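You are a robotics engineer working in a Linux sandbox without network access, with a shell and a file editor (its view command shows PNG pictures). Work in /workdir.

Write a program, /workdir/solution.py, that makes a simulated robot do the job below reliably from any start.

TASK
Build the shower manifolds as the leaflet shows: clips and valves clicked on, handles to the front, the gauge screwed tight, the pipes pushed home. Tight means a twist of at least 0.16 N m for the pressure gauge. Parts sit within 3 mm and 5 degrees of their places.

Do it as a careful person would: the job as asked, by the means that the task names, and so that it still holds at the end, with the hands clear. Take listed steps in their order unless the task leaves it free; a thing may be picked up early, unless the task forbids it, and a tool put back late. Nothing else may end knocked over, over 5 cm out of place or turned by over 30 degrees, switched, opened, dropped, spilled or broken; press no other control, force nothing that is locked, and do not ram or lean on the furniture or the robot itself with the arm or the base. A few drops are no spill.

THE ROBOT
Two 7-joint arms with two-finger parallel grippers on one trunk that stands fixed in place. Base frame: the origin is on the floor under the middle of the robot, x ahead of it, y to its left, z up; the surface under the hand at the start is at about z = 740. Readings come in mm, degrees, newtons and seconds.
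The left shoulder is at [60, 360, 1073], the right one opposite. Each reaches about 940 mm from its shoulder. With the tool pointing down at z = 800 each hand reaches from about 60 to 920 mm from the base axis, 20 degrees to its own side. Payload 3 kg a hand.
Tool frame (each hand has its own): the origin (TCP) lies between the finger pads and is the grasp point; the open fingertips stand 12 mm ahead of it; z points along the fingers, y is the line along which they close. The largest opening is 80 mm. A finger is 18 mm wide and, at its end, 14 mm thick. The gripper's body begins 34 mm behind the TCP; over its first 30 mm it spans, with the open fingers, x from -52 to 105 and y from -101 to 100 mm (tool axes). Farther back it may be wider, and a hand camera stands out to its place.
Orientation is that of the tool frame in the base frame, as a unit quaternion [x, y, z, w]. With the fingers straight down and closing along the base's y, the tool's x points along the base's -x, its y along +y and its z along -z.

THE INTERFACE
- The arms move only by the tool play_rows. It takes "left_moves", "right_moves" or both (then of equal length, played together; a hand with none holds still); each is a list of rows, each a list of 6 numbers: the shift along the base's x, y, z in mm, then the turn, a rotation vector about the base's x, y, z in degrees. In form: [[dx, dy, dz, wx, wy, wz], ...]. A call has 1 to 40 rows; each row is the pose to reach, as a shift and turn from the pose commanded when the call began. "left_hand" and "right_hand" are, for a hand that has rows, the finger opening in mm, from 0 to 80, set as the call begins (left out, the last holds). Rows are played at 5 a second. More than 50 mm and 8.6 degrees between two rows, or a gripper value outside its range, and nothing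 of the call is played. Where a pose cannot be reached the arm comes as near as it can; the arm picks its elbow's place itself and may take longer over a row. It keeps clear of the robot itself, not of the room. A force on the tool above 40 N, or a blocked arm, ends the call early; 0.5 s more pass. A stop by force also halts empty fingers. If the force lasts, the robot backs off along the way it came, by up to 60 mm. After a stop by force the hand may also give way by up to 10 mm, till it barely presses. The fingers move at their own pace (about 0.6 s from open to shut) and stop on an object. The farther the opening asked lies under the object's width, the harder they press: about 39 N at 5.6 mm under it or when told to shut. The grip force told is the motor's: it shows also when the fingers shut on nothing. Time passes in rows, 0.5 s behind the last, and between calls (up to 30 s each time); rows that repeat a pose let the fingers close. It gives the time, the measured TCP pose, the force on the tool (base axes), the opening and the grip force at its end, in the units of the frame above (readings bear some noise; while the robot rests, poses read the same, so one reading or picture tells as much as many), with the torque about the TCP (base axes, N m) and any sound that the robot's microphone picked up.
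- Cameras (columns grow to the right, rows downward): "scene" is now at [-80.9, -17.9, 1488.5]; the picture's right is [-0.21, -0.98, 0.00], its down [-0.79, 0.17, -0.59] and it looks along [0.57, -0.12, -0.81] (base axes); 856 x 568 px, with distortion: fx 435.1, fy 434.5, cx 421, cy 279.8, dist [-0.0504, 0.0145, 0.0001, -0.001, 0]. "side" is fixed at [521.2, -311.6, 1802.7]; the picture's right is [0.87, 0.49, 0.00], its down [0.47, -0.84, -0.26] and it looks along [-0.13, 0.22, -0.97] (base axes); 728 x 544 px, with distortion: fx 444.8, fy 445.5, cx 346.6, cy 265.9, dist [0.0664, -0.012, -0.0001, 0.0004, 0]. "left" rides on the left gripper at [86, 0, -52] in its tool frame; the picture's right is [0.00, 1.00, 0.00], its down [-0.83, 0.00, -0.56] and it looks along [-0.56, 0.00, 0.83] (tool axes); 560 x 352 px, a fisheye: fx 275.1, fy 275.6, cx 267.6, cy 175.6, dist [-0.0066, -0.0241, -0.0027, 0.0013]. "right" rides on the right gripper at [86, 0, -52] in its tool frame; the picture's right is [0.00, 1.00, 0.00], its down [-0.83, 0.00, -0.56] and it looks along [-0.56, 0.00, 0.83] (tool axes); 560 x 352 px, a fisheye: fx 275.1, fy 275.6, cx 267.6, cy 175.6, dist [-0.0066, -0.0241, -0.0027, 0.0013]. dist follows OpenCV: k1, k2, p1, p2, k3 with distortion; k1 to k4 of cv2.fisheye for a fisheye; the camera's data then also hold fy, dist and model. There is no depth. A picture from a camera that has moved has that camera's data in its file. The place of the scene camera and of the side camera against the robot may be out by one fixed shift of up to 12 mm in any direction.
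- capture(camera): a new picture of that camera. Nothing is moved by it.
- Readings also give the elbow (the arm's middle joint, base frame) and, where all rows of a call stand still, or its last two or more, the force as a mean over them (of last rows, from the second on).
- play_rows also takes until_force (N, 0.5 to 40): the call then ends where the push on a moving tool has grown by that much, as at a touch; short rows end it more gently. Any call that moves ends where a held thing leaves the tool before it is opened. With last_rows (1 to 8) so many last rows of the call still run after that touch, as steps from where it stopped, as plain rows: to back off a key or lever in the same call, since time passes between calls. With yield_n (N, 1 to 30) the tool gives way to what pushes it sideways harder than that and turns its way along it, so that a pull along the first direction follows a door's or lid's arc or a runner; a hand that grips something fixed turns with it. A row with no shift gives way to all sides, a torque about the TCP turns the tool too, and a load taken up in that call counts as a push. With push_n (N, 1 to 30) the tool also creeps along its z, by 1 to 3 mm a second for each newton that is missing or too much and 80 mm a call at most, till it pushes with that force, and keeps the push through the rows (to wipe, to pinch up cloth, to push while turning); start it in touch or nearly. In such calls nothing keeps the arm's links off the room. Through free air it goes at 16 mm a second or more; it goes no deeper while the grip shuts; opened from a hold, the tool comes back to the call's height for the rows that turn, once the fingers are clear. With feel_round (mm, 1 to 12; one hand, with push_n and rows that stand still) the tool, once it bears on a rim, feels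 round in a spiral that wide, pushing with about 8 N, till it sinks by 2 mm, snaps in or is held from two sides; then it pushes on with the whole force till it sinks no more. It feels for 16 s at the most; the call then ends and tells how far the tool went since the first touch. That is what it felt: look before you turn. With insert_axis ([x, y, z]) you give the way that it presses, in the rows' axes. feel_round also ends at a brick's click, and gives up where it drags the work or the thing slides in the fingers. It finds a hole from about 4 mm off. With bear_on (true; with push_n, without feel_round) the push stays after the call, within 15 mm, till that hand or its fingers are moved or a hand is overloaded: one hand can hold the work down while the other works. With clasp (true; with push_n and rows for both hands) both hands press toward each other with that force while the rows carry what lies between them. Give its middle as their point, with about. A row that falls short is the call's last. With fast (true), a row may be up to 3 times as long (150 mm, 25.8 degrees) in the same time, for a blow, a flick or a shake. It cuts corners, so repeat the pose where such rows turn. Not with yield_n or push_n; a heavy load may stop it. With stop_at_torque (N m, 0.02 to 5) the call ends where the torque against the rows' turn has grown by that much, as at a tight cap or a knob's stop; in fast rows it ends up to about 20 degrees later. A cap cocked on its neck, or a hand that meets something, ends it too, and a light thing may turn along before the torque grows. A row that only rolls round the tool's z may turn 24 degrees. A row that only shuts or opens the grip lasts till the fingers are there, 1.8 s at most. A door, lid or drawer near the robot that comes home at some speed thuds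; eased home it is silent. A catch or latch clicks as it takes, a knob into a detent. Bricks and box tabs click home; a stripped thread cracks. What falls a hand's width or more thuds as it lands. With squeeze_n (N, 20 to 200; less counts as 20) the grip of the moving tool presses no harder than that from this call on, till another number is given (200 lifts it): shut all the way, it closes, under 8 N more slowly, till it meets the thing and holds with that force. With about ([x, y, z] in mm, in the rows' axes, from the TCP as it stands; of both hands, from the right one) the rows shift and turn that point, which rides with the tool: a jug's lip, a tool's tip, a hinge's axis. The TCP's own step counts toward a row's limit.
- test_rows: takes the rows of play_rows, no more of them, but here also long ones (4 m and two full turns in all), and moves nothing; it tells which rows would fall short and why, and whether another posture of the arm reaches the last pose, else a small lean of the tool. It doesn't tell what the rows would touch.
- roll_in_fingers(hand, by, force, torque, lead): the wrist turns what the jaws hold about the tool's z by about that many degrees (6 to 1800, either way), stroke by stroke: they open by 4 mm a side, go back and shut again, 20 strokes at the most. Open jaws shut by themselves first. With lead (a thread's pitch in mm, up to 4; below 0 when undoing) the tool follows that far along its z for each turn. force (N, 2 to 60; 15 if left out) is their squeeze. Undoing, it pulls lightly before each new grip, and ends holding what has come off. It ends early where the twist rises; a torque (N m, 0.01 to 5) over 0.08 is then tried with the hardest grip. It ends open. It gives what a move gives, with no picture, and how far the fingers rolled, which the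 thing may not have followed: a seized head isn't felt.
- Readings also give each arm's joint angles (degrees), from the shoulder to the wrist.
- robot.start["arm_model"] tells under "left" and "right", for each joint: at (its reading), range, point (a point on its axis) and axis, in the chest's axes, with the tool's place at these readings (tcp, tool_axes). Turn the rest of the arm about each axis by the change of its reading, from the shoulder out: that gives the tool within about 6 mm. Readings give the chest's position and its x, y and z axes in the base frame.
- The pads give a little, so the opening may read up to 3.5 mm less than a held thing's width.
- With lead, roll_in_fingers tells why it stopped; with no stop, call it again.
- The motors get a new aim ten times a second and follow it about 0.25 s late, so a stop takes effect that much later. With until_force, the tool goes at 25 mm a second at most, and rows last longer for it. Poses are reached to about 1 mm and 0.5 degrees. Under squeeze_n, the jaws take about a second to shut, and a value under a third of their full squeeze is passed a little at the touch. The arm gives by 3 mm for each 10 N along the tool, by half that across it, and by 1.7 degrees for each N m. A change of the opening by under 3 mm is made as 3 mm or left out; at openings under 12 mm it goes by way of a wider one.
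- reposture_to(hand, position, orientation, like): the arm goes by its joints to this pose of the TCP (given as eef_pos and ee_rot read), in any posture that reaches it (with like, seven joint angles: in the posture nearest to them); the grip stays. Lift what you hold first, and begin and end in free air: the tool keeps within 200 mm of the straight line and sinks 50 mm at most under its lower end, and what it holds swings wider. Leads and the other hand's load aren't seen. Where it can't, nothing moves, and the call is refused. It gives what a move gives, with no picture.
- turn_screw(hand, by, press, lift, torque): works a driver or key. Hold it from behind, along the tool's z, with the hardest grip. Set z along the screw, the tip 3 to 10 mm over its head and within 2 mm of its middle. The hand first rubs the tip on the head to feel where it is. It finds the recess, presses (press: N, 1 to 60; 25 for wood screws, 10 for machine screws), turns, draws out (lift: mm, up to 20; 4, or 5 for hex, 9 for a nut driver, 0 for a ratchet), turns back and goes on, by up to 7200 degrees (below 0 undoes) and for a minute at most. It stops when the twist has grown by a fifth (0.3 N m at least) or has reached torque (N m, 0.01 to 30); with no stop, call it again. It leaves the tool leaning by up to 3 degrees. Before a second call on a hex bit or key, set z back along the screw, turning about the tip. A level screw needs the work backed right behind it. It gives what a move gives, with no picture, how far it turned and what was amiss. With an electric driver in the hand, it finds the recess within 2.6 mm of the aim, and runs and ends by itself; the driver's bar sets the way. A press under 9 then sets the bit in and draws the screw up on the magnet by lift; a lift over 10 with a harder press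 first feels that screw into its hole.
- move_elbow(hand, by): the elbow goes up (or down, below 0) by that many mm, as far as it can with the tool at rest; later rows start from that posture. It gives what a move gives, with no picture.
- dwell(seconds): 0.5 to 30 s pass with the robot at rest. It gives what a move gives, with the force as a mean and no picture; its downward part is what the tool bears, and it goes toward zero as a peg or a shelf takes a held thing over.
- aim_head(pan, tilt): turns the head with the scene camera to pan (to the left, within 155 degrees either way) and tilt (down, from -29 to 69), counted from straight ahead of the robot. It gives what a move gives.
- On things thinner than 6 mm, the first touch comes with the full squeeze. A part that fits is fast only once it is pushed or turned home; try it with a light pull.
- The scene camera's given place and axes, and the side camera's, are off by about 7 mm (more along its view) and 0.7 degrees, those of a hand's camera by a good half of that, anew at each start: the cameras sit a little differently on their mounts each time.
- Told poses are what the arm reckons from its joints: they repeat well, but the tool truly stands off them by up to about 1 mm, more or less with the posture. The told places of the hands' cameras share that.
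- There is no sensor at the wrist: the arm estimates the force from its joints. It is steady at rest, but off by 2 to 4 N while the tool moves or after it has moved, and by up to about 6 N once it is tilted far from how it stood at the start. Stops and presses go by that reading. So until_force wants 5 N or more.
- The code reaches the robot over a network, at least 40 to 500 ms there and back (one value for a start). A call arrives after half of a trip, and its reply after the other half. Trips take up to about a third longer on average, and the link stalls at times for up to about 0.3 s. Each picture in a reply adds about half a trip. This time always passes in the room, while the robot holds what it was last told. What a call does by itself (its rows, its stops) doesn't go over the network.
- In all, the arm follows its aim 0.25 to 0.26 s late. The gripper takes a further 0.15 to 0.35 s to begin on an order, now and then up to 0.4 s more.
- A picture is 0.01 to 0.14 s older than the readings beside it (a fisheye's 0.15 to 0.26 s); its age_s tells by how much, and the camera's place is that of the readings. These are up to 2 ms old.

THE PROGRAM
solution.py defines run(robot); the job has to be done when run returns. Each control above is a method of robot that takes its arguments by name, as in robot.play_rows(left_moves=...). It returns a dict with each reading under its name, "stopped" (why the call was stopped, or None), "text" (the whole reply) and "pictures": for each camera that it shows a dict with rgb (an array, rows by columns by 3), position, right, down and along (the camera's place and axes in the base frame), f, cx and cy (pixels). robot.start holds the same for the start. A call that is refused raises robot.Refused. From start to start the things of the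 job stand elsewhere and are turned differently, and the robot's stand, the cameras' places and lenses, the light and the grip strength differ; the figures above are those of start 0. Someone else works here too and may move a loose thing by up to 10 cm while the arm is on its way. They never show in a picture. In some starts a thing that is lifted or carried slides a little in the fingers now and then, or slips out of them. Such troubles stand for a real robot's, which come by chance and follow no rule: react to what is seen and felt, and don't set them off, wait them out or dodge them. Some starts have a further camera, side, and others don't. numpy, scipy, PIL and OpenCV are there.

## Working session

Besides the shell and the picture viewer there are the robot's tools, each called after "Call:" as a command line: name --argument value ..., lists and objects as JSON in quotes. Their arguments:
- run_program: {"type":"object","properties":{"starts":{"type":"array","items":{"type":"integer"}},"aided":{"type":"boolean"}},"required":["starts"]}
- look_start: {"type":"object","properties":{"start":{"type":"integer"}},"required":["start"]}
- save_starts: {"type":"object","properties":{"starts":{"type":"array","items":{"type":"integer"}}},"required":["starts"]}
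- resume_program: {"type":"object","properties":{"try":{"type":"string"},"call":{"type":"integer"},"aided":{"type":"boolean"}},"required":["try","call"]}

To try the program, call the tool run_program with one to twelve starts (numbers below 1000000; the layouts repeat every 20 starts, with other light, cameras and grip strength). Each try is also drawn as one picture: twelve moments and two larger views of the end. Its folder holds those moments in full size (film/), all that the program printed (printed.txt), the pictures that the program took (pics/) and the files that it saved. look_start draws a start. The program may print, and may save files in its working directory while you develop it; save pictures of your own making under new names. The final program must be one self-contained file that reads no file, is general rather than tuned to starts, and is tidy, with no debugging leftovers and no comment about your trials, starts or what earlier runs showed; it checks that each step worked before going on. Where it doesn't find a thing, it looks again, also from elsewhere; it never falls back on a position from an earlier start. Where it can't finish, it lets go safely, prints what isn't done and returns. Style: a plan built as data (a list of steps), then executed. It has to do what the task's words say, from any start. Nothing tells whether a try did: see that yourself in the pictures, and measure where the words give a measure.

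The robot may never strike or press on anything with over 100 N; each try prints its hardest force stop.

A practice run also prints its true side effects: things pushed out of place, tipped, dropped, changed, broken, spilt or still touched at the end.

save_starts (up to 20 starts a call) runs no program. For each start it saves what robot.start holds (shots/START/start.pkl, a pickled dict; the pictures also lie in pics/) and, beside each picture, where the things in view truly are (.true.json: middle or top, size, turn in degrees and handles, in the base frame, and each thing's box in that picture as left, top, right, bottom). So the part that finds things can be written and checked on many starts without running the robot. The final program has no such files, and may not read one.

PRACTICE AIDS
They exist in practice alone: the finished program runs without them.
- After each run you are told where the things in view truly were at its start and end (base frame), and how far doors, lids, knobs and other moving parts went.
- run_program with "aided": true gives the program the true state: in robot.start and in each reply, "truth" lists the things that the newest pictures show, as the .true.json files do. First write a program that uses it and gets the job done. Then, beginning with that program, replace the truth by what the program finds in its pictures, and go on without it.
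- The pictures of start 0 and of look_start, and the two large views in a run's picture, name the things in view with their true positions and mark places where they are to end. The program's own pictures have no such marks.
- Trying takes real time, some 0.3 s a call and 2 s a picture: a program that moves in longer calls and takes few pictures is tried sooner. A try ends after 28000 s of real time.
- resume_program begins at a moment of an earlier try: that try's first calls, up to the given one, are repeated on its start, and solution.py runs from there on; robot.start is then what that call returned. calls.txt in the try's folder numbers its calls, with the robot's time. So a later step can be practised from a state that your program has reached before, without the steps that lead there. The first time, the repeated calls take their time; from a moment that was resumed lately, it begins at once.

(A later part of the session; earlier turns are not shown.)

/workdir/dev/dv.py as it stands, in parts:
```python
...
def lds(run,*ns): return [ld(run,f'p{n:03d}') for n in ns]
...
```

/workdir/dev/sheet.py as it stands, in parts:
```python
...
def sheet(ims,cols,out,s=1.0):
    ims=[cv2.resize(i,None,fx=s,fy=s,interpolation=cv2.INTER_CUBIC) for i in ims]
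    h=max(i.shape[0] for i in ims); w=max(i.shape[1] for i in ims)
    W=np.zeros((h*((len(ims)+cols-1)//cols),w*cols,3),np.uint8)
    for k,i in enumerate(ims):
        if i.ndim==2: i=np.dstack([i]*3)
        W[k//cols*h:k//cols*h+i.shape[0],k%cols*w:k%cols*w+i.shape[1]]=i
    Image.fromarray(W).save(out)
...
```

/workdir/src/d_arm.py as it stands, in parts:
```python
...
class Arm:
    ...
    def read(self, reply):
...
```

```bash
cd /workdir && cat src/j_handle.py; cat dev/dv.py
```

```text
# ---------------------------------------------------------------- taking and holding

def hover(part, tool):
    """The tool's pose, drawn up along the pads till the fingertips are well over the part."""
    up = EZ - tool.R[2, 1] * tool.R[:, 1]
    return tool.shifted(up / up[2] * max(part.points[:, 2].max() + 26 - tool.t[2], 30))


def close_in(arm, part, approach, tool):
    """Brings the open fingers round the part. Where they meet something, they keep closer to it on one side, then the other."""
    narrower = arm.opening - 4
    for aside in (0, 1.5, -1.5):
        route = [pose.shifted(aside * tool.R[:, 1]) for pose in (approach, tool)]
        if aside:
            arm.move(route[0], opening=narrower, rest=2)
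        if not arm.move(*route, step=8, until_force=9) or arm.pose.gap(route[1])[0] < 3:
            return
        arm.withdraw(approach.t - arm.pose.t)
    raise Lost(f"the fingers met something on their way to the {part}", part.middle)


def examine(crew, valve):
    """Looks at a lying valve from close by and square to its axis, to tell its ends apart."""
    arm, others = crew.nearest(valve.middle), crew.bench.solids(valve)
    yaw = wrap(-arm.outward * heading(valve.pose.R[:, 2]) + 60, 180) + 30
    views = crew.look_round(arm, valve.middle, [(175, yaw, tilt) for tilt in (5, 30)])
    valve.examined = True
    if views:
        share = settle(valve, views, others)
        log("  examine", round(share, 2), valve.middle, valve.pose.R[2])  #DEV
        if share < 0.5:
            crew.forget(valve)
            raise Lost(f"the {valve} is not where it was", valve.middle)
        valve.pose = tell_ends(valve, views, others)


def pick(crew, part, stance):
    """Looks closely at a loose part and lifts it. Leaves it and tells so if it is turned otherwise than was thought."""
    (arm, guise, hold), thought, bench = stance, part.pose, crew.bench
    crew.travel(arm, hover(part, guise @ hold.tool), opening=hold.opening)
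    views = [arm.look()]
    pose, share = locate(part, views, bench.solids(part), shift=3, lift=0.4, lean=0.4, spin=3, reach=8)
    log("  pick", part, round(share, 2), pose(MIDDLE[part.kind]) - part.middle, rotvec(pose.R @ part.pose.R.T), "hold", hold.tool.t, rotvec(hold.tool.R), round(hold.cost))  #DEV
    if share < (0.4 if part.confirmed else 0.52):
        crew.forget(part)
        raise Lost(f"the {part} is not where it was", part.middle)
    part.pose, tool = pose, pose @ thought.inv() @ guise @ hold.tool
    if pose.gap(thought)[1] > 12:
        return False
    for other in bench.loose:
        near = other is not part and np.linalg.norm(other.middle - part.middle) < 130
        if near and not other.confirmed and is_gone(other, views, bench.solids(other)):
            crew.forget(other)
            raise Lost(f"a {other} is not where it was", other.middle)
    if Space(bench, bench.obstacles(part)).room(outfit(tool, hold.opening), ENOUGH) < 0:
        raise Trouble(f"the {part} lies too close to something for that grip")
    close_in(arm, part, hover(part, tool), tool)
    arm.take(part, hold)
    crew.forget(part)
    if arm.move(tool.shifted(32 * EZ), step=12) not in (None, "short"):
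        arm.release()
        arm.withdraw(50 * EZ)
        raise Lost(f"the {part} did not come up", part.middle)
    return True


def likely_slides(view, part, tool, grip, others):
    """The shifts and tilts between the pads of the tool, as six numbers each, at which the part's borders show best."""
    steps = np.arange(-15, 15.1, 1.5)
    shifts, found = vec(*[(x, 0, z) for x in steps for z in steps]), []
    for tilt in np.arange(-36, 36.1, 2):
        borders = outline(view, placed(part.shape, tool @ Pose(R=turn(tilt * EY)) @ grip), others + view.blockers, view.pose, 7)
        if len(borders.u) > 12:
            pixels, across = view.project(borders.points[:, None] + shifts @ tool.R.T), 2.5 * borders.normal[:, None]
            shown = contrast(borders.inner, view.sample(pixels - across), view.sample(pixels + across))
            score = (shown * view.inside(pixels)).mean(0)
            found.append((score.max(), vec(*shifts[score.argmax()], 0, tilt, 0)))
    return [slide for _, slide in sorted(found, key=lambda pair: -pair[0])[:5]]


def check_grip(arm, view, others):
    """Finds from the picture how the part sits in the fingers, unless it shows end on. Tells whether it has slid."""
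    part, doubt = arm.part, arm.doubt
    if part.kind in ("valve", "pipe") and angle(arm.grip.R[:, 2] * np.sign(arm.grip.R[0, 2]), CAMERA.t) < 35:
        return False
    down = -view.tool.R[2] * vec(1, 0, 1) if view.tool.R[2, 2] < -0.7 else EZ

    def moved(x):
        return Pose().nudged(x[:6]).shifted(x[7] * down) @ arm.grip @ level((0, 0, 0), x[6])

    def fitted(play, tilt, sag, spans, start=np.zeros(8)):
        sigma = (play, 0.2 * doubt, play, 0.15, tilt, 0.4, {"valve": 4.0, "clip": 1.2}.get(part.kind, 0), sag)
        x, share, count = fit(lambda x: [(view.pose, placed(part.shape, view.tool @ moved(x)))], sigma, [view], others,
                              spans, bloom=float(part.kind != "clip"), start=start)
        return share * min(1.0, count / 30), x

    def best(fits):
        return max(fits, key=lambda pair: pair[0])

    share, x = best(fitted(0.6 * doubt, 0.5 * doubt, 0, spans) for spans in ((3, 3, 2), (8, 5, 3, 2)))
    log("  grip", round(share, 2), x)  #DEV
    starts = [x] + [vec(*slide, 0, 0) for slide in (likely_slides(view, part, view.tool, arm.grip, []) if share < 0.8 else [])]
    for play, tilt in ((0.6 * doubt, 0.5 * doubt), (0.6 * doubt, 10), (6, 10)):
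        better, slid = best(fitted(play, tilt, 10, (6, 4, 3, 2), start) for start in starts)
        log("  loose", round(better, 2), slid)  #DEV
        distance, turned = moved(slid).gap(moved(x))
        if better > max(share + 0.07, 0.55) and (distance > 1.5 or turned > 2):
            share, x = better, slid
    grip = moved(x) if share > 0.4 else arm.grip
    distance, turned = grip.gap(arm.grip)
    arm.grip, arm.doubt = grip, 1.0
    return distance > 5 or turned > 6


def watch_grip(holder, view):
    """Finds from the other hand's picture how the part sits in the holder's fingers. Gives the share of it that shows."""
    part, hand = holder.part, placed(hand_solids(holder.opening, 1.5), holder.goal)

    def fitted(grip):
        part.pose = holder.goal @ grip
        return refine(part, [view], hand, shift=2, lift=2, lean=2, spin=2, reach=12)

    pose, share = fitted(holder.grip)
    log("  meet", round(share, 2), part.pose.inv()(pose.t), rotvec(part.pose.R.T @ pose.R))  #DEV
    for slide in likely_slides(view, part, holder.goal, holder.grip, hand) if share < 0.7 else []:
        slid, better = fitted(Pose().nudged(slide) @ holder.grip)
        if better > max(share + 0.05, 0.6):
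            pose, share = slid, better
            log("  slid", round(share, 2), (holder.goal.inv() @ pose).t - holder.grip.t, rotvec((holder.goal.inv() @ pose).R @ holder.grip.R.T))  #DEV
    if share > 0.4:
        holder.grip = holder.goal.inv() @ pose
    return share


def hand_over(crew, giver, stance, meeting):
    """The other hand takes the part over in the air."""
    (taker, _, hold), part = stance, giver.part
    crew.travel(giver, meeting @ giver.grip.inv())
    if check_grip(giver, giver.look(), []):
        giver.move(meeting @ giver.grip.inv(), step=15)
    crew.travel(taker, backed(giver.goal @ giver.grip @ hold.tool, 45), opening=hold.opening)
    if watch_grip(giver, taker.look()) < 0.4:
        raise Trouble(f"the {taker.side} hand does not see the {part} in the other")
    part.pose = giver.goal @ giver.grip
    tool = part.pose @ hold.tool
    if passing(tool, hold.opening, outfit(giver.goal, giver.opening)) < 0:
        raise Trouble(f"the {part} has slid too far to be handed over")
    close_in(taker, part, backed(tool, 35), tool)
    taker.take(part, hold, doubt=2.5)
    giver.release()
    giver.withdraw(-60 * giver.goal.R[:, 2])


def set_down(crew, stance):
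    """Puts the held part down gently."""
    (arm, pose, hold), bench = stance, crew.bench
    part, tool = arm.part, pose @ hold.tool
    crew.travel(arm, tool.shifted(32 * EZ))
    check_grip(arm, arm.look(), bench.solids())
    righted = pose @ arm.grip.inv()
    righted = righted.shifted(lacking(righted, hold.width, bench) * EZ)
    if righted.gap(tool)[1] < 25 and Space(bench, bench.obstacles()).room(outfit(righted, hold.opening), ENOUGH) > 0:
        tool = righted
    arm.move(tool.shifted(22 * EZ), tool.shifted(-5 * EZ), step=4, until_force=6)
    arm.release()
    part.pose, part.confirmed = pose, False
    bench.loose.append(part)
    arm.withdraw(45 * EZ)


def put_away(crew, arm):
    """Frees the hand of what it holds."""
    arm.part.pose = arm.pose @ arm.grip
    planner = Planner(crew, arm.part)
    for worst in (30.0, 1000.0):
        for hold in (Hold(arm.grip.inv(), arm.hold.width), arm.hold):
            way = planner.put_aside([(0.0, Stance(arm, arm.part.pose, hold))], worst=worst)
            if way:
                return set_down(crew, way.end)
    raise Trouble(f"there is no place to put the {arm.part} down")


def choose_way(crew, parts, seats):
    """The best way to bring one of the parts onto a seat, or None."""
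    planners = [Planner(crew, part) for part in parts if part.pose.gap(part.squared)[1] < 12]
    ways = [way for p in planners if (way := p.direct(p.part.pose, seats))]
    for part in [] if ways else parts:
        if part.kind == "valve" and part.lying and not part.examined:
            examine(crew, part)
    ways = ways or [way for p in planners if (way := p.handed_on(p.part.pose, seats))]
    return min(ways, key=lambda way: way.cost, default=None)


def fetch(crew, step):
    """Gets a part for the step into a hand, held as it is mounted. Gives the stance in which that is done."""
    seats = [crew.bench.seat(step) @ guise for guise in upright_guises(step.sort[0])]
    for _ in range(8):
        parts = [part for part in crew.bench.loose if part.sort == step.sort]
        if not parts:
            raise Lost(f"no part for the {step.name} is in sight", seats[0].t)
        onward = choose_way(crew, parts, seats)
        way = onward or making_room(crew, parts, seats)
        log("  way", "mount" if onward else "ASIDE", way.part, round(way.cost), way.start.arm.side, way.end.arm.side, way.part.middle, way.end.pose.t, way.meeting and way.meeting.t)  #DEV
        if pick(crew, way.part, way.start):
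            if way.meeting:
                hand_over(crew, way.start.arm, way.end, way.meeting)
            if onward:
                return way.end
            set_down(crew, way.end)
    raise Trouble(f"no part for the {step.name} can be got at")


import glob,pickle,sys,os
for _f in sorted(glob.glob('/workdir/src/[a-y]_*.py')): exec(compile(open(_f).read(),_f,'exec'))
sys.path.insert(0,'/workdir/dev')
from sheet import sheet,rd
np.set_printoptions(precision=2,suppress=True,linewidth=170)
def ld(run,name,mount=None):
    p=rd(f'/workdir/runs/{run}/{name}.pkl'); v=View(p,mount); v.tool=Pose(p['tcp'],p['R']); v.opening=p['open']; v.truth=p.get('truth'); return v
def overlay(v,solids,others=(),s=3,pose=None,crop=True,g=0.8,pad=15,size=None):
    pose=pose or v.pose
    idx,u,_,px,n,inner=outline(v,solids,list(others)+v.blockers,pose,step=2.5)
    im=(255*(v.rgb/255)**g).astype(np.uint8)
    x0,y0,x1,y1=0,0,im.shape[1],im.shape[0]
    if crop and len(px):
        x0,y0=np.maximum(px.min(0)-pad,0).astype(int); x1,y1=(px.max(0)+pad).astype(int)
    im=im[y0:y1,x0:x1]
    if size: s=min(size/im.shape[0],size/im.shape[1])
    im=cv2.resize(im,None,fx=s,fy=s,interpolation=cv2.INTER_CUBIC)
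    for q in px: cv2.circle(im,tuple((((q-[x0,y0])+0.5)*s*16-8).astype(int)),18,(0,255,0),-1,cv2.LINE_AA,4)
    return np.ascontiguousarray(im[::-1,::-1]) if v.fisheye else im
def onz(v,uv,z):
    d=v.rays(np.array(uv,float)); return v.pose.t+d*((z-v.pose.t[2])/d[...,2])[...,None]
def ortho(v,x0,x1,y0,y1,z,s=1.0):
    X,Y=np.meshgrid(np.arange(x1,x0,-1/s),np.arange(y1,y0,-1/s),indexing='ij')
    return v.sample(v.project(np.stack([X,Y,np.full_like(X,z)],-1))).astype(np.uint8)
NOM=Pose((86,0,-52),Rotation.from_matrix(np.array([[0,1,0],[-0.8268,0,-0.5625],[-0.5625,0,0.8268]]).T).as_matrix())
_ld=ld
def ld(run,name,mount=None):
    v=_ld(run,name,mount); v.read=v.tool; v.tool=v.told@NOM.inv(); return v
log=print
_ld2=ld
def ld(run,name,mount=None):
    p=rd(f'/workdir/runs/{run}/{name}.pkl')
    if mount is None and 'mount' in p: mount=Pose(*p['mount'])
    v=_ld2(run,name,mount); v.blockers=placed(hand_solids(v.opening,1.5)[:5],v.tool); v.name=name; return v
def ldbench(run):
    d=pickle.load(open(f'/workdir/runs/{run}/bench.pkl','rb')); b=Bench(Pose(*d['plate'])); b.trays={k:Pose(*p) for k,p in d['trays'].items()}; b.clutter=d['clutter']; return b
def lds(run,*ns): return [ld(run,f'p{n:03d}') for n in ns]
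def ldck(run,n):
    import zlib
    g=globals()
    if '_thaw' not in g:
        src=open('/workdir/dev/hooks.py').read(); i=src.index('def _thaw'); j=src.index('def checkpoint')
        exec(src[i:j],g); z=open('/workdir/src/z_plan.py').read(); exec(z[:z.index('def run(')],g)
    return _thaw(pickle.loads(zlib.decompress(open(f'/workdir/runs/{run}/ck_{n}.bin','rb').read()))[2],{},None)
def diag(v,solids,others=(),size=560,pad=14,g=0.8):
    idx,u,_,px,n,inner=outline(v,solids,list(others)+v.blockers,v.pose)
    im=(255*(v.rgb/255)**g).astype(np.uint8)
    if len(px)<2: return cv2.resize(im,(size,size*352//560))
    off,w=find_borders(v,px,n,inner,2)
    x0,y0=np.maximum(px.min(0)-pad,0).astype(int); x1,y1=(px.max(0)+pad).astype(int)
    im=im[y0:y1,x0:x1]; s=min(size/im.shape[0],size/im.shape[1])
    im=cv2.resize(im,None,fx=s,fy=s,interpolation=cv2.INTER_CUBIC)
    P=lambda q:tuple((((q-[x0,y0])+0.5)*s*16-8).astype(int))
    for q,nn,o,ww in zip(px,n,off,w):
        c=(255,0,0) if ww<=0.25 else (0,255,0) if abs(o)<1.1 else (255,200,0)
        cv2.circle(im,P(q),28,c,-1,cv2.LINE_AA,4); cv2.line(im,P(q),P(q+o*nn),c,1,cv2.LINE_AA,4)
    return np.ascontiguousarray(im[::-1,::-1])
```

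```bash
cd /workdir && cat src/i_hold.py
```

```text
# ---------------------------------------------------------------- choosing grips

ENOUGH, LEAST = 6.0, 1.5
ROUND = range(0, 360, 15)
LEANS = (0, 12, -12, 24)


def crowding(gap):
    """What it costs to work with no more than this gap."""
    return 6 * (ENOUGH - min(gap, ENOUGH)) if gap >= LEAST else np.inf


class Hold:
    """A way to hold a part: the tool's pose in the part's frame and the width between the pads."""

    def __init__(self, tool, width, cost=0.0):
        self.tool, self.width, self.cost = tool, width, cost
        self.opening, self.narrowest = min(width + 13, 80) if width else 0, max(width - 8, width / 2)


def usable(kind, holds):
    """Those of the holds in which the open hand keeps clear of the part itself."""
    for hold in holds:
        hold.cost += crowding(clearance(hold.tool.inv()(POINTS[kind]), hand_solids(hold.opening), ENOUGH) + 1.5)
    return [hold for hold in holds if hold.cost < np.inf]


def from_above(at, width, yaws, leans=LEANS, cost=0.0):
    return [Hold(Pose(at, facing(yaw, lean)), width, cost + abs(lean)) for yaw in yaws for lean in leans]


MOUNTING_HOLDS = {kind: usable(kind, holds) for kind, holds in {
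    "manifold": from_above((-14, 0, 19), 24, (0, 180), (0, 10, -10)) + from_above((12, 0, 19), 24, (0, 180), (10, -10), 5),
    "clip": from_above((0, 0, 28), 51, (90, -90)),
    "gauge": from_above((0, 0, 37), 50, ROUND, (0,)),
    "valve": from_above((0, 0, 58), 25.4, ROUND),
    "pipe": from_above((0, 0, 78), 15.5, ROUND)}.items()}

# Where else the pads can take a part: a point, the line along which they close (None: any across its axis), width, cost.
PINCHES = {
    "manifold": [((-27.5, y, z), line, 30.5, 0) for y, z, line in ((0, 18, EY), (0, 6, EY), (-6, 12, EZ), (6, 12, EZ))],
    "clip": [((0, 0, 3), EX, 51, 0), ((0, 0, 18), EX, 51, 0), ((0, 0, 26), EY, 15.4, 5), ((0, 0, 27.4), EZ, 4.8, 10)]
    + [((x, 0, z), line, width, 15) for x in (-23.4, 23.4) for z, line, width in ((12, EX, 3.9), (3, EY, 15.4))],
    "gauge": [((0, 0, 11), None, 21, 0), ((0, 0, 36), None, 50, 0)],
    "valve": [((0, 0, 2), None, 25.4, 0), ((0, 0, 61), None, 25.4, 0), ((0, 0, 32), EZ, 64, 5),
              ((-7.9, 0, 32), EX, 38.6, 20)],
    "pipe": [((0, 0, z), None, 15.5, 0) for z in (12, 30, 45, 60, 78)],
}

# The other poses, in a part's own frame, in which it looks the same; FREE_TURNING parts do at any turn as well.
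GUISES = {"manifold": [Pose()], "clip": [Pose(), level((0, 0, 0), 180)], "gauge": [Pose()],
          "valve": [Pose()], "pipe": [Pose(), Pose((0, 0, 90), turn(180 * EX))]}
FREE_TURNING = ("gauge", "pipe")


def upright_guises(kind):
    if kind in FREE_TURNING:
        return [level((0, 0, 0), yaw) for yaw in range(0, 360, 30)]
    return [guise for guise in GUISES[kind] if guise.R[2, 2] > 0]


def lacking(tool, width, bench):
    """How much higher the tool has to be for its fingertips to clear the floor."""
    tips = tool([(x, side * (width / 2 + y), 12) for x in (-9, 9) for side in (-1, 1) for y in (0, 18)])
    return max((bench.floor(tips) + 1 - tips[:, 2]).max(), 0)


def resting_holds(kind, pose, bench):
    """The holds from above that a part offers as it rests, with the fingertips off the floor."""
    holds, axis = [], pose.R[:, 2]
    for point, line, width, cost in PINCHES[kind]:
        if line is not None:
            lines = [pose.R @ line]
        elif abs(axis[2]) > 0.9:
            lines = [pose.R @ turn(yaw * EZ) @ EX for yaw in range(0, 180, 20)]
        else:
            lines = [turn(roll * axis) @ unit(np.cross(axis, EZ)) for roll in (0, 10, -10)]
        for y in [side * y for y in lines for side in (-1, 1) if abs(y[2]) < 0.5]:
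            z, roll = unit(y[2] * y - EZ), abs(90 - angle(y, EZ))
            for lean in LEANS + (-24, 36):
                tool = Pose(pose(point), np.column_stack([np.cross(y, z), y, z]) @ turn(lean * EY))
                lack = lacking(tool, width, bench)
                if lack < 7.5:
                    holds.append(Hold(pose.inv() @ tool.shifted(lack * EZ), width, cost + abs(lean) + 2 * roll + lack))
    return usable(kind, holds)


def nearest_rest(kind, up):
    """The resting pose in which this direction of the part comes nearest to pointing up."""
    turns = upright_guises(kind) if kind in FREE_TURNING else [Pose()]
    guises = GUISES[kind] + [END_FOR_END] * (kind == "valve")
    return max((resting @ guise @ spin for resting, _, _ in RESTS[kind] for guise in guises for spin in turns),
               key=lambda pose: pose.R[2] @ up)


def passing(tool, opening, solids):
    """The least gap to the solids while the hand comes straight in to the pose, or leaves it."""
    points = surface_points(outfit(tool, opening), 6.0)
    return min(clearance(points - back * tool.R[:, 2], solids, ENOUGH) for back in (0, 12, 24, 36, 48))


def cheapest(options, surcharge):
    """Of (estimate, option) pairs the one that costs least with its surcharge: (cost, option)."""
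    best = (np.inf, None)
    for estimate, option in sorted(options, key=lambda pair: pair[0]):
        if estimate >= best[0]:
            break
        cost = estimate + surcharge(option)
        if cost < best[0]:
            best = (cost, option)
    return best


# A hand in a hold on a part that is at a pose.
Stance = namedtuple("Stance", "arm pose hold")
# How a part gets from one stance to another; if two hands share the work, they meet with the part at that pose.
Way = namedtuple("Way", "cost part start end meeting")


class Planner:
    """Finds ways to move one part among the others."""

    def __init__(self, crew, part, *without):
        self.crew, self.bench, self.part, self.known = crew, crew.bench, part, {}
        self.space = Space(self.bench, self.bench.obstacles(part, *without))

    def estimate(self, stance):
        """The cost of a stance as far as it is quickly told: a lean, a twisted wrist, the other arm's side."""
        arm, tool = stance.arm, stance.pose @ stance.hold.tool
        across = (self.bench.plate.t[1] - tool.t[1]) * arm.outward
        if across > 300 or tool.R[2, 2] > -0.7:
            return np.inf
        yaw = abs(wrap(heading(-tool.R[:, 0]) + 25 * arm.outward))
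        return stance.hold.cost + 0.05 * yaw + 0.3 * max(yaw - 100, 0) + 0.3 * max(across - 130, 0)

    def judge(self, stance):
        """The rest of its cost: want of room or reach, and having failed there before."""
        arm, tool = stance.arm, stance.pose @ stance.hold.tool
        cost = crowding(self.space.room(outfit(tool, stance.hold.opening), ENOUGH))
        for up in (0, 60, 110):
            pose = arm.kin.eased(tool.shifted(up * EZ))
            joints = arm.kin.solve(pose, 2.0) if cost < np.inf and (up or pose.gap(tool)[1] < 0.5) else None
            if joints is None:
                return np.inf
            cost += max(joints[3] - 163, 0) + max(30 - joints[3], 0) / 2 + pose.gap(tool)[1]
        gaps = [pose.gap(tool) for who, pose in self.crew.failed if who is arm]
        return cost + 25 * sum(distance < 70 and turned < 20 for distance, turned in gaps)

    def surcharge(self, stances):
        total = 0.0
        for stance in stances:
            if total < np.inf and stance not in self.known:
                self.known[stance] = self.judge(stance)
            total += self.known.get(stance, 0.0)
        return total

    def best(self, stances, count=1):
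        """The few cheapest of the stances that work, as (cost, stance)."""
        options, chosen = [(self.estimate(stance), stance) for stance in stances], []
        while len(chosen) < count:
            cost, stance = cheapest(options, lambda s: self.surcharge([s]))
            if stance is None:
                break
            chosen.append((cost, stance))
            options = [option for option in options if option[1] is not stance]
        return chosen

    def direct(self, pose, seats):
        """One hand takes the part as it is to be mounted."""
        starts = [Stance(arm, pose @ guise, hold) for guise in GUISES[self.part.kind]
                  for arm in self.crew.arms.values() for hold in MOUNTING_HOLDS[self.part.kind]]
        options = [(first + self.estimate(end), (start, end)) for start in starts
                   if (first := self.estimate(start)) < np.inf for end in [start._replace(pose=s) for s in seats]]
        cost, stances = cheapest(options, self.surcharge)
        return Way(cost, self.part, *stances, None) if stances else None

    def handed_on(self, pose, seats):
        """One hand takes the part as it lies, and the other takes it over as it is to be mounted."""
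        kind = self.part.kind
        for arm in sorted(self.crew.arms.values(), key=lambda a: (self.bench.plate.t[1] - pose.t[1]) * a.outward):
            starts = [Stance(arm, guise, hold) for guise in [pose @ g for g in GUISES[kind] if g.R[2, 2] < 0] + [pose]
                      for hold in resting_holds(kind, guise, self.bench)
                      if np.linalg.norm(hold.tool.t - MOUNTING_HOLDS[kind][-1].tool.t) > 23 and hold.tool.R[2, 0] < 0.5]
            starts = self.best(starts, 4)
            ends = [Stance(self.crew.other(arm), seat, hold) for seat in seats for hold in MOUNTING_HOLDS[kind]]
            ends = self.best(ends, 8) if starts else []
            pairs = [(first + second, start, end) for first, start in starts for second, end in ends]
            for cost, start, end in sorted(pairs, key=lambda pair: pair[0]):
                meeting = self.meeting(start, end)
                if meeting:
                    return Way(cost + 100, self.part, start, end, meeting)
        return None

    def meeting(self, *stances):
        """A pose of the part in the air at which both hands can hold it, or None."""
        left, right = sorted(stances, key=lambda stance: stance.arm.side)
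        hands = [outfit(stance.hold.tool, stance.hold.opening) for stance in (left, right)]
        for moving, holding in ((left.hold, right.hold), (right.hold, left.hold)):
            if passing(moving.tool, moving.opening, outfit(holding.tool, holding.width)) < 3:
                return None
        a, b = left.hold.tool.R[:, 2], right.hold.tool.R[:, 2]
        y = unit(b - a)
        up = -(a + b) if angle(a, b) < 160 else left.hold.tool.R[:, 0]
        x = unit(np.cross(y, up))
        frame = np.array([x, y, np.cross(x, y)])
        for roll, pitch in ((0, 0), (15, 0), (-15, 0), (0, -25), (0, -60), (0, 25), (0, -90), (0, 90), (0, 180)):
            R = turn(pitch * EY) @ turn(roll * EX) @ frame
            for height in (130, 160, 190, 230, 270):
                for spot in ((470, 0), (470, -90), (470, 90)):
                    pose = Pose(vec(*spot, self.bench.table + height) - R @ MIDDLE[self.part.kind], R)
                    if (all(self.space.room(placed(hand, pose), 22) >= 22 for hand in hands)
                            and all(s.arm.kin.solve(backed(pose @ s.hold.tool, back), 12) is not None
                                    for s in stances for back in (0, 60))):
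                        return pose
        return None

    def to_seat(self, pose, seats):
        return self.direct(pose, seats) or self.handed_on(pose, seats)

    def free_spots(self, avoid):
        """Level places on the trays and the plate with room about them, as (cost, point). A manifold goes on the rails."""
        bench, points = self.bench, self.space.points
        spots = [tray((x, y, 0)) for tray in bench.trays.values() for x in range(-120, 121, 15) for y in range(-75, 76, 15)]
        if self.part.kind == "manifold" and "left" in bench.trays:
            spots = [bench.trays["left"]((14, y, RAIL - 2)) for y in range(-15, 76, 15)]
        spots = np.array(spots + [bench.plate((x, -142, 0)) for x in (-60, 0, 60)])
        low, tall = (cKDTree(points[points[:, 2] > bench.table + z, :2]).query(spots[:, :2])[0] for z in (14, 45))
        costs = 0.05 * np.linalg.norm(spots - self.part.middle, axis=1) + 2 * np.maximum(45 - low, 0)
        costs += 0.3 * np.maximum(120 - tall, 0)
        chosen = []
        for cost, spot in sorted(zip(costs, spots), key=lambda pair: pair[0]):
            if (len(chosen) < 12 and all(np.linalg.norm(spot - other) > 40 for _, other in chosen)
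                    and (avoid is None or np.linalg.norm((spot - avoid)[:2]) > 140)):
                chosen.append((cost, spot))
        return chosen

    def put_aside(self, starts, seats=None, avoid=None, worst=30.0):
        """From one of the (cost, stance) pairs to a free spot: one from which it gets to a seat, or one far from a point."""
        options, spots, yaws = [], self.free_spots(avoid), range(0, 360, 180 if self.part.kind == "manifold" else 30)
        for first, start in starts:
            tool, width = start.hold.tool, start.hold.width
            resting = nearest_rest(self.part.kind, -tool.R[:, 2])
            for second, spot in spots:
                hold = Hold(tool.shifted(lacking(Pose(spot) @ resting @ tool, width, self.bench) * resting.R[2]), width)
                ends = [Stance(start.arm, level(spot, yaw) @ resting, hold) for yaw in yaws]
                options += [(first + second + self.estimate(end), (start, end)) for end in ends]
        for cost, (start, end) in sorted(options, key=lambda pair: pair[0])[:300]:
            if (cost < np.inf and self.space.room(placed(self.part.shape, end.pose.shifted(6 * EZ)), ENOUGH) > 5
                    and self.surcharge([end]) < worst and (seats is None or self.to_seat(end.pose, seats))):
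                return Way(cost, self.part, start, end, None)
        return None

    def aside(self, seats=None, avoid=None):
        """A way to move the part from where it rests to a free spot."""
        kind, pose = self.part.kind, self.part.squared
        holds = resting_holds(kind, pose, self.bench) + MOUNTING_HOLDS[kind]
        return self.put_aside(self.best([Stance(a, pose, h) for a in self.crew.arms.values() for h in holds], 3), seats, avoid)


def making_room(crew, parts, seats):
    """A way to shift one of the parts, or else a neighbour that hems it in, so that it can be mounted afterwards."""
    for part in parts:
        way = Planner(crew, part).aside(seats)
        if way:
            return way
    pairs = [(np.linalg.norm((other.middle - part.middle)[:2]), part, other)
             for part in parts for other in crew.bench.loose if other is not part]
    pairs = [pair[1:] for pair in sorted(pairs, key=lambda pair: pair[0]) if pair[0] < 140]
    freeing = (pair for pair in pairs if Planner(crew, *pair).to_seat(pair[0].pose, seats))
    for candidates in (freeing, pairs):
        for part, other in candidates:
            way = Planner(crew, other).aside(avoid=part.middle)
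            if way:
                return way
    crew.forget(parts[0])
    raise Lost(f"no hand can get at a {parts[0]}", parts[0].middle)
```

```bash
cd /workdir && cat src/b_models.py src/c_vision.py; ls runs/037_start412 | head -80; python3 - <<'E'
exec(open('/workdir/dev/dv.py').read())
vs=lds('037_start412',21,22,23,24,25,26)
sheet([np.ascontiguousarray(v.rgb.astype(np.uint8)[::-1,::-1]) for v in vs],3,'/tmp/a.png')
E
```

```text
# ---------------------------------------------------------------- the things

ROW_X = {"red": 55.0, "blue": -55.0}
CRADLE_Y = (92.0, -92.0)
SEAT_Z = 14.0
BAR = 24.0
PITCH = 55.0
PORT_Z = 28.0
STUB_TOP = 48.0
BOARD = 6.0
TRAY = vec(165, 115)
TRAY_HEIGHT = 12.0
RAIL = 8.0


def plate_solids():
    """Origin in the middle of the top face, x from the cold row to the hot row."""
    cradle = [box("black", (-12.65, 12.65), (-8.05, 8.05), (0, 13.75))]
    for a in (-1, 1):
        cradle.append(box("black", (a * 12.65, a * 20.4), (-8.05, 8.05), (0, 37)))
        cradle += [box("black", (a * 20.4, a * 26), (b * 8.6, b * 12.4), (0, 28.5)) for b in (-1, 1)]
    solids = [box("grey", (-109.7, 109.7), (-169.8, 169.8), (-0.5, 0)),
              box("unseen", (-109.6, 109.6), (-169.7, 169.7), (-BOARD, -0.5))]
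    for colour, x in ROW_X.items():
        solids.append(box(colour, (x - 30.1, x + 30.1), (124.9, 165.4), (0, 0.05)))
        for y in CRADLE_Y:
            solids += placed(cradle, Pose((x, y, 0)))
    return solids


def manifold_solids(colour):
    """Origin under the middle port, x from the coloured inlet to the closed end."""
    axis = (0, 0, BAR / 2)
    solids = [box("brass", (-104.5, 104.5), (-11.7, 11.7), (0.3, BAR - 0.3)), rod(colour, 10.9, (-157.7, -118), 0, axis),
              rod("unseen", 14.6, (-118, -104.5), 0, axis), rod("unseen", 14.6, (104.5, 117), 0, axis)]
    for x in (-PITCH / 2, PITCH / 2):
        solids.append(box(colour, (x - 9.2, x + 9.2), (-12, 12), (0.6, BAR)))
    for x in (-PITCH, 0, PITCH):
        solids.append(rod("brass", 11, (BAR - 0.3, PORT_Z), 2, (x, 0, 0)))
        stud = colour == "red" and x > 0
        solids.append(rod("brass", 5, (PORT_Z, 40), 2, (x, 0, 0)) if stud
                      else rod("copper", 7.3, (PORT_Z, STUB_TOP - 0.4), 2, (x, 0, 0)))
    return solids


def clip_solids(_colour):
    """Origin between the feet, x along the bridge."""
    legs = [box("pale", (s * 21.2, s * 25.9), (-7.3, 7.3), (0.3, 23.8)) for s in (-1, 1)]
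    return legs + [box("pale", (-25.3, 25.3), (-7.3, 7.3), (23.8, 29.7))]


def gauge_solids(colour):
    """Origin under the nut."""
    return [rod(colour, 24.8, (26, 45.8)), rod("white", 22.1, (45, 45.85)), rod("brass", 10.5, (0, 26))]


def valve_solids(colour, waist=31.0):
    """Origin in the lower mouth, the handle toward -x. The brass waist lies a little nearer to the lower end."""
    return [rod(colour, 12.75, (0.1, waist - 11)), rod(colour, 12.75, (waist + 11, 63.9)),
            rod("brass", 11.4, (waist - 11, waist + 11)), rod("brass", 3, (-18, -10), 0, (0, 0, waist)),
            box(colour, (-27, -17), (-4.25, 4.25), (waist - 16.2, waist + 16.2))]


END_FOR_END = Pose((0, 0, 64), turn(180 * EX))


def pipe_solids(colour):
    """Origin in the lower mouth."""
    return [rod(colour, 7.75, (0, 90)), rod("hole", 5.3, (-0.05, 1)), rod("hole", 5.3, (89, 90.05))]


SOLIDS = {"manifold": manifold_solids, "clip": clip_solids, "gauge": gauge_solids,
          "valve": valve_solids, "pipe": pipe_solids}
POINTS = {kind: surface_points(solids("red"), 3.5) for kind, solids in SOLIDS.items()}
PLATE = plate_solids()
PLATE_POINTS = surface_points([s for s in PLATE if s.colour == "black"], 3.0)

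# ---------------------------------------------------------------- the hand

CAMERA = Pose((86, 0, -52), Rotation.from_matrix([[0, -0.8268, -0.5625], [1, 0, 0], [0, -0.5625, 0.8268]]).as_matrix())


def pad_solids(opening):
    """The finger ends as the hand's camera sees them."""
    solids = []
    for s in (-1, 1):
        def across(a, b):
            return s * (opening / 2 + a), s * (opening / 2 + b)

        solids += [box("black", (-10.1, 9), across(0.6, 8.9), (-5.6, 8.6)),
                   box("white", (-10.1, 9), across(8.9, 13.8), (-5.6, 8.6)),
                   box("unseen", (-10, 8), across(-1, 1.5), (-6, 11)),
                   box("unseen", (-10, 10), across(10.5, 30), (-40, -7))]
    return solids


def hand_solids(opening, pad=0.0):
    """Fingers (the first four), body, camera and wrist, as room that the hand takes up."""
    solids = []
    for s in (-1, 1):
        o = opening / 2
        solids += [box("hand", (-9.5 - pad, 9.5 + pad), (s * (o - pad), s * (o + 14 + pad)), (-9 - pad, 11.5)),
                   box("hand", (-10.5, 10.5), (s * (o + 6), s * (o + 26)), (-34, -9))]
    return solids + [box("hand", (-22, 22), (-101, 101), (-100, -34)), box("hand", (-53, -22), (-20, 20), (-92, -46)),
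                     box("hand", (68, 106), (-17, 17), (-72, -34)), box("hand", (22, 75), (-7, 7), (-92, -58)),
                     rod("hand", 52, (-260, -100))]


# ---------------------------------------------------------------- pictures

class View:
    """A picture with its camera's pose (x right, y down, z along)."""

    def __init__(self, picture, mount=None):
        self.picture = picture
        self.rgb = np.asarray(picture["rgb"], np.float32)
        self.fisheye = picture.get("model") == "fisheye"
        self.focal = vec(picture["f"], picture.get("fy", picture["f"]))
        self.centre = vec(picture["cx"], picture["cy"])
        self.k = np.concatenate([np.asarray(picture.get("dist", []), float), np.zeros(5)])
        axes = np.array([picture["right"], picture["down"], picture["along"]], float).T
        self.told = Pose(picture["position"], Rotation.from_matrix(axes).as_matrix())
        self.pose = self.told if mount is None else self.told @ mount
        self.tool, self.blockers, self.maps = None, [], {}

    def _bend(self, s):
        k = self.k
        if self.fisheye:
            return 1 + s * (k[0] + s * (k[1] + s * (k[2] + s * k[3])))
        return 1 + s * (k[0] + s * (k[1] + s * k[4]))

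    def project(self, points, pose=None):
        c = (pose or self.pose).inv()(points)
        r = np.hypot(c[..., 0], c[..., 1]) + 1e-9
        a = np.minimum(np.arctan2(r, c[..., 2]), 1.35 if self.fisheye else 1.0)
        a = a if self.fisheye else np.tan(a)
        return self.centre + self.focal * c[..., :2] * (a * self._bend(a * a) / r)[..., None]

    def rays(self, pixels):
        q = (np.asarray(pixels, float) - self.centre) / self.focal
        r = np.linalg.norm(q, axis=-1) + 1e-9
        a = r
        for _ in range(8):
            a = r / self._bend(np.minimum(a * a, 2.0))
        a = a if self.fisheye else np.arctan(a)
        return np.concatenate([q * (np.sin(a) / r)[..., None], np.cos(a)[..., None]], -1) @ self.pose.R.T

    def inside(self, pixels, margin=4):
        size = vec(self.rgb.shape[1], self.rgb.shape[0])
        ok = ((pixels > margin) & (pixels < size - 1 - margin)).all(-1)
        if self.fisheye:
            ok &= np.linalg.norm((pixels - self.centre) / self.focal, axis=-1) < 0.93
        return ok

    def sample(self, pixels, image=None):
        image = self.rgb if image is None else image
        flat = np.asarray(pixels, np.float32).reshape(-1, 2)
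        grid = np.resize(flat, (len(flat) // 1000 + 1, 1000, 2))
        out = cv2.remap(image, grid, None, cv2.INTER_LINEAR, borderMode=cv2.BORDER_REPLICATE)
        return out.reshape((-1,) + image.shape[2:])[:len(flat)].reshape(pixels.shape[:-1] + image.shape[2:])


def likeness(colour, rgb):
    """Grows by about one from the usual surroundings to a thing of this colour."""
    r, g, b = rgb[..., 0], rgb[..., 1], rgb[..., 2]
    if colour == "red":
        return np.clip(((r - g - np.maximum(g - b, 0)) / (r + g + 12) - 0.12) / 0.2, 0, 1)
    if colour == "blue":
        return np.clip((b - r) / (b + r + 12), -0.05, 0.32) / 0.16
    if colour == "copper":
        return (r - g) / (r + g + 12) / 0.13
    if colour == "brass":
        return (r + g - 2 * b) / (r + g + 2 * b + 24) / 0.25
    if colour in ("white", "grey"):
        return np.log(b + 10) / 0.4
    return -np.log(r + g + b + 30) / 0.45


def shade(rgb):
    """Brightness and warmth, in units of what tells a pale face from its surroundings."""
    return np.log(rgb + 15) @ np.float32([[1.33, 5], [1.33, 0], [1.33, -5]])


def contrast(inner, inside, outside):
    """How clearly pairs of samples show borders of these colours, from 0 to 1. A pale face may be lighter or darker."""
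    step = np.zeros(inside.shape[:-1])
    for colour in set(inner):
        a, b = inside[inner == colour], outside[inner == colour]
        if colour == "pale":
            step[inner == colour] = np.linalg.norm(shade(a) - shade(b), axis=-1)
        else:
            step[inner == colour] = likeness(colour, a) - likeness(colour, b)
    return np.clip(step, 0, 1)


RANK = {"hole": 9, "red": 8, "blue": 8, "black": 7, "pale": 6, "white": 6, "copper": 5, "grey": 3, "brass": 2}
# Points on borders: the solid, the place on it and in the room, the pixel, the outward normal, the colour inside.
Borders = namedtuple("Borders", "index u points pixels normal inner")


def outline(view, solids, others, pose, step=3.5):
    """The borders of the solids' colours and pale faces that show to a camera at the pose."""
    parts = []
    for i, s in enumerate(solids):
        if s.colour in RANK:
            u, tangent = s.edges(pose.t, step * np.linalg.norm(s.pose.t - pose.t) / view.focal[0])
            parts.append((np.full(len(u), i), u, s.pose(u * s.half), tangent))
    index, u, points, tangent = (np.concatenate(column) for column in zip(*parts))
    pixels = view.project(points, pose)
    along = view.project(points + 0.2 * tangent, pose) - pixels
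    normal = unit(along)[:, ::-1] * vec(1, -1)
    offsets = vec(-2.2, -0.25, 0.25, 2.2)
    rays = view.rays(pixels[:, None] + offsets[:, None] * normal[:, None]) @ view.pose.R @ pose.R.T
    everything = solids + others
    depth, hit = (a.reshape(-1, 4) for a in cast(everything, pose.t, rays.reshape(-1, 3)))
    colours = np.array([s.colour for s in everything] + [""])[hit]
    rank = np.array([RANK.get(s.colour, 0.0) for s in everything] + [0.0])[hit]
    for i in np.unique(hit[colours == "pale"]):
        faces = everything[i].normals(pose.t + rays[hit == i] * depth[hit == i][:, None])
        rank[hit == i] += (faces @ vec(0.05, 0.11, 0.5)).round(3)
    same = (colours[:, :-1] == colours[:, 1:]) & (rank[:, :-1] == rank[:, 1:])
    flip = rank[:, 2] > rank[:, 1]
    normal[flip] *= -1
    inner = np.where(flip, colours[:, 2], colours[:, 1])
    distance = np.linalg.norm(points - pose.t, axis=1)
    keep = view.inside(pixels) & ~same[:, 1] & (colours != "unseen").all(1)
    keep &= np.where(inner == "pale", np.where(flip, same[:, 2], same[:, 0]), same[:, 0] & same[:, 2])
    keep &= ((hit[:, 1] == index) | (hit[:, 2] == index)) & (depth[:, 1:3].min(1) > distance - 4)
    keep &= ~((hit >= len(solids)) & (depth < distance[:, None] - 4)).any(1)
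    inner = np.where((inner == "white") & (colours == "grey").any(1), "pale", inner)
    return Borders(*(column[keep] for column in (index, u, points, pixels, normal, inner)))


def find_borders(view, pixels, normal, inner, span):
    """How far along each normal the border truly lies, and how clearly it shows."""
    t = np.arange(-span - 2.5, span + 2.51, 0.5)
    line = pixels[:, None] + t[:, None] * normal[:, None]
    side = normal[:, None, ::-1] * vec(1, -1)
    profile = (view.sample(line - side) + view.sample(line) + view.sample(line + side)) / 3
    step = contrast(inner, profile[:, 2:-8], profile[:, 8:-2])
    slope = np.linalg.norm(profile[:, 4:-6] - profile[:, 6:-4], axis=2)
    best = np.argmax(step * np.sqrt(slope) * np.exp(-0.5 * (t[5:-5] / span) ** 2), 1)
    rows = np.arange(len(pixels))
    window = profile[rows[:, None], best[:, None] + np.arange(11)]
    change = window[:, :3].mean(1) - window[:, -3:].mean(1)
    fall = np.maximum(((window[:, :-1] - window[:, 1:]) * unit(change)[:, None]).sum(2), 0)
    fall = np.maximum(fall - 0.3 * fall.max(1, keepdims=True), 0)
    offset = t[5:-5][best] + fall @ (np.arange(10) * 0.5 - 2.25) / (fall.sum(1) + 1e-6)
    return offset, np.clip(step[rows, best] * 2 - 0.3, 0, 1) * np.clip(np.linalg.norm(change, axis=1) / 25, 0, 1)


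def fit(model, sigma, views, others=(), spans=(8, 5, 3, 2, 2), bloom=0.0, start=None):
    """Fits parameters x (near zero, by sigma) so that the borders of model(x) meet those in the views.

    model(x) gives for each view the camera's pose and the solids; bloom is by how many pixels blur may swell or shrink them.
    Returns x, the share of the borders that were met, and their number.
    """
    sigma = np.asarray(sigma, float)
    free = np.flatnonzero(sigma > 0)
    x, share, count = np.zeros(len(sigma)) if start is None else np.array(start), 0.0, 0
    for span in spans:
        marks = []
        for view, (pose, solids) in zip(views, model(x)):
            index, u, points, pixels, normal, inner = outline(view, solids, list(others) + view.blockers, pose)
            offset, weight = find_borders(view, pixels, normal, inner, span) if len(u) else (u[:, 0], u[:, 0])
            slack = np.maximum(1.1, 0.55 * view.focal[0] / np.linalg.norm(points - pose.t, axis=1))
            marks.append((index, u, pixels + offset[:, None] * normal, normal, weight, slack))
        weight, slack = (np.concatenate([mark[k] for mark in marks]) for k in (4, 5))
        if len(weight) < 8:
            return x, 0.0, 0

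        def misses(y):
            out = []
            for view, (pose, solids), (index, u, target, normal, *_) in zip(views, model(y), marks):
                axes = np.array([s.pose.R * s.half for s in solids])[index]
                points = np.einsum("nij,nj->ni", axes, u) + np.array([s.pose.t for s in solids])[index]
                out.append(((view.project(points, pose) - target) * normal).sum(1))
            return np.concatenate(out)

        first = misses(x)
        J = np.stack([(misses(x + 0.02 * np.eye(len(x))[k]) - first) / 0.02 for k in free], 1)
        J, firmness = np.column_stack([J, np.ones(len(J))]), np.append(sigma[free], bloom + 1e-3) ** -2
        r = first
        for scale in np.geomspace(span, max(0.6, span / 5), 6):
            w = weight / (1 + (r / scale) ** 2) ** 2 / 1.08
            H = J.T @ (J * w[:, None]) + np.diag(firmness)
            dx = -np.linalg.solve(H, J.T @ (w * first) + np.append(x[free], 0) * firmness)
            r = first + J @ dx
        x[free] += dx[:-1]
        share, count = float(np.mean((np.abs(r) < slack) & (weight > 0.25))), len(r)
    return x, share, count


calls.txt
ck_1.bin
ck_2.bin
ck_3.bin
ck_4.bin
ck_5.bin
ck_6.bin
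ck_7.bin
ck_8.bin
ck_9.bin
film
film.png
log.txt
p001.pkl
p002.pkl
p003.pkl
p004.pkl
p005.pkl
p006.pkl
p007.pkl
p008.pkl
p009.pkl
p010.pkl
p011.pkl
p012.pkl
p013.pkl
p014.pkl
p015.pkl
p016.pkl
p017.pkl
p018.pkl
p019.pkl
p020.pkl
p021.pkl
p022.pkl
p023.pkl
p024.pkl
p025.pkl
p026.pkl
p027.pkl
p028.pkl
p029.pkl
p030.pkl
p031.pkl
p032.pkl
p033.pkl
p034.pkl
p035.pkl
p036.pkl
p037.pkl
p038.pkl
p039.pkl
p040.pkl
p041.pkl
p042.pkl
p043.pkl
p044.pkl
p045.pkl
p046.pkl
p047.pkl
p048.pkl
p049.pkl
p050.pkl
p051.pkl
p052.pkl
p053.pkl
p054.pkl
p055.pkl
p056.pkl
p057.pkl
p058.pkl
p059.pkl
p060.pkl
p061.pkl
p062.pkl
p063.pkl
p064.pkl
p065.pkl
p066.pkl
p067.pkl
```

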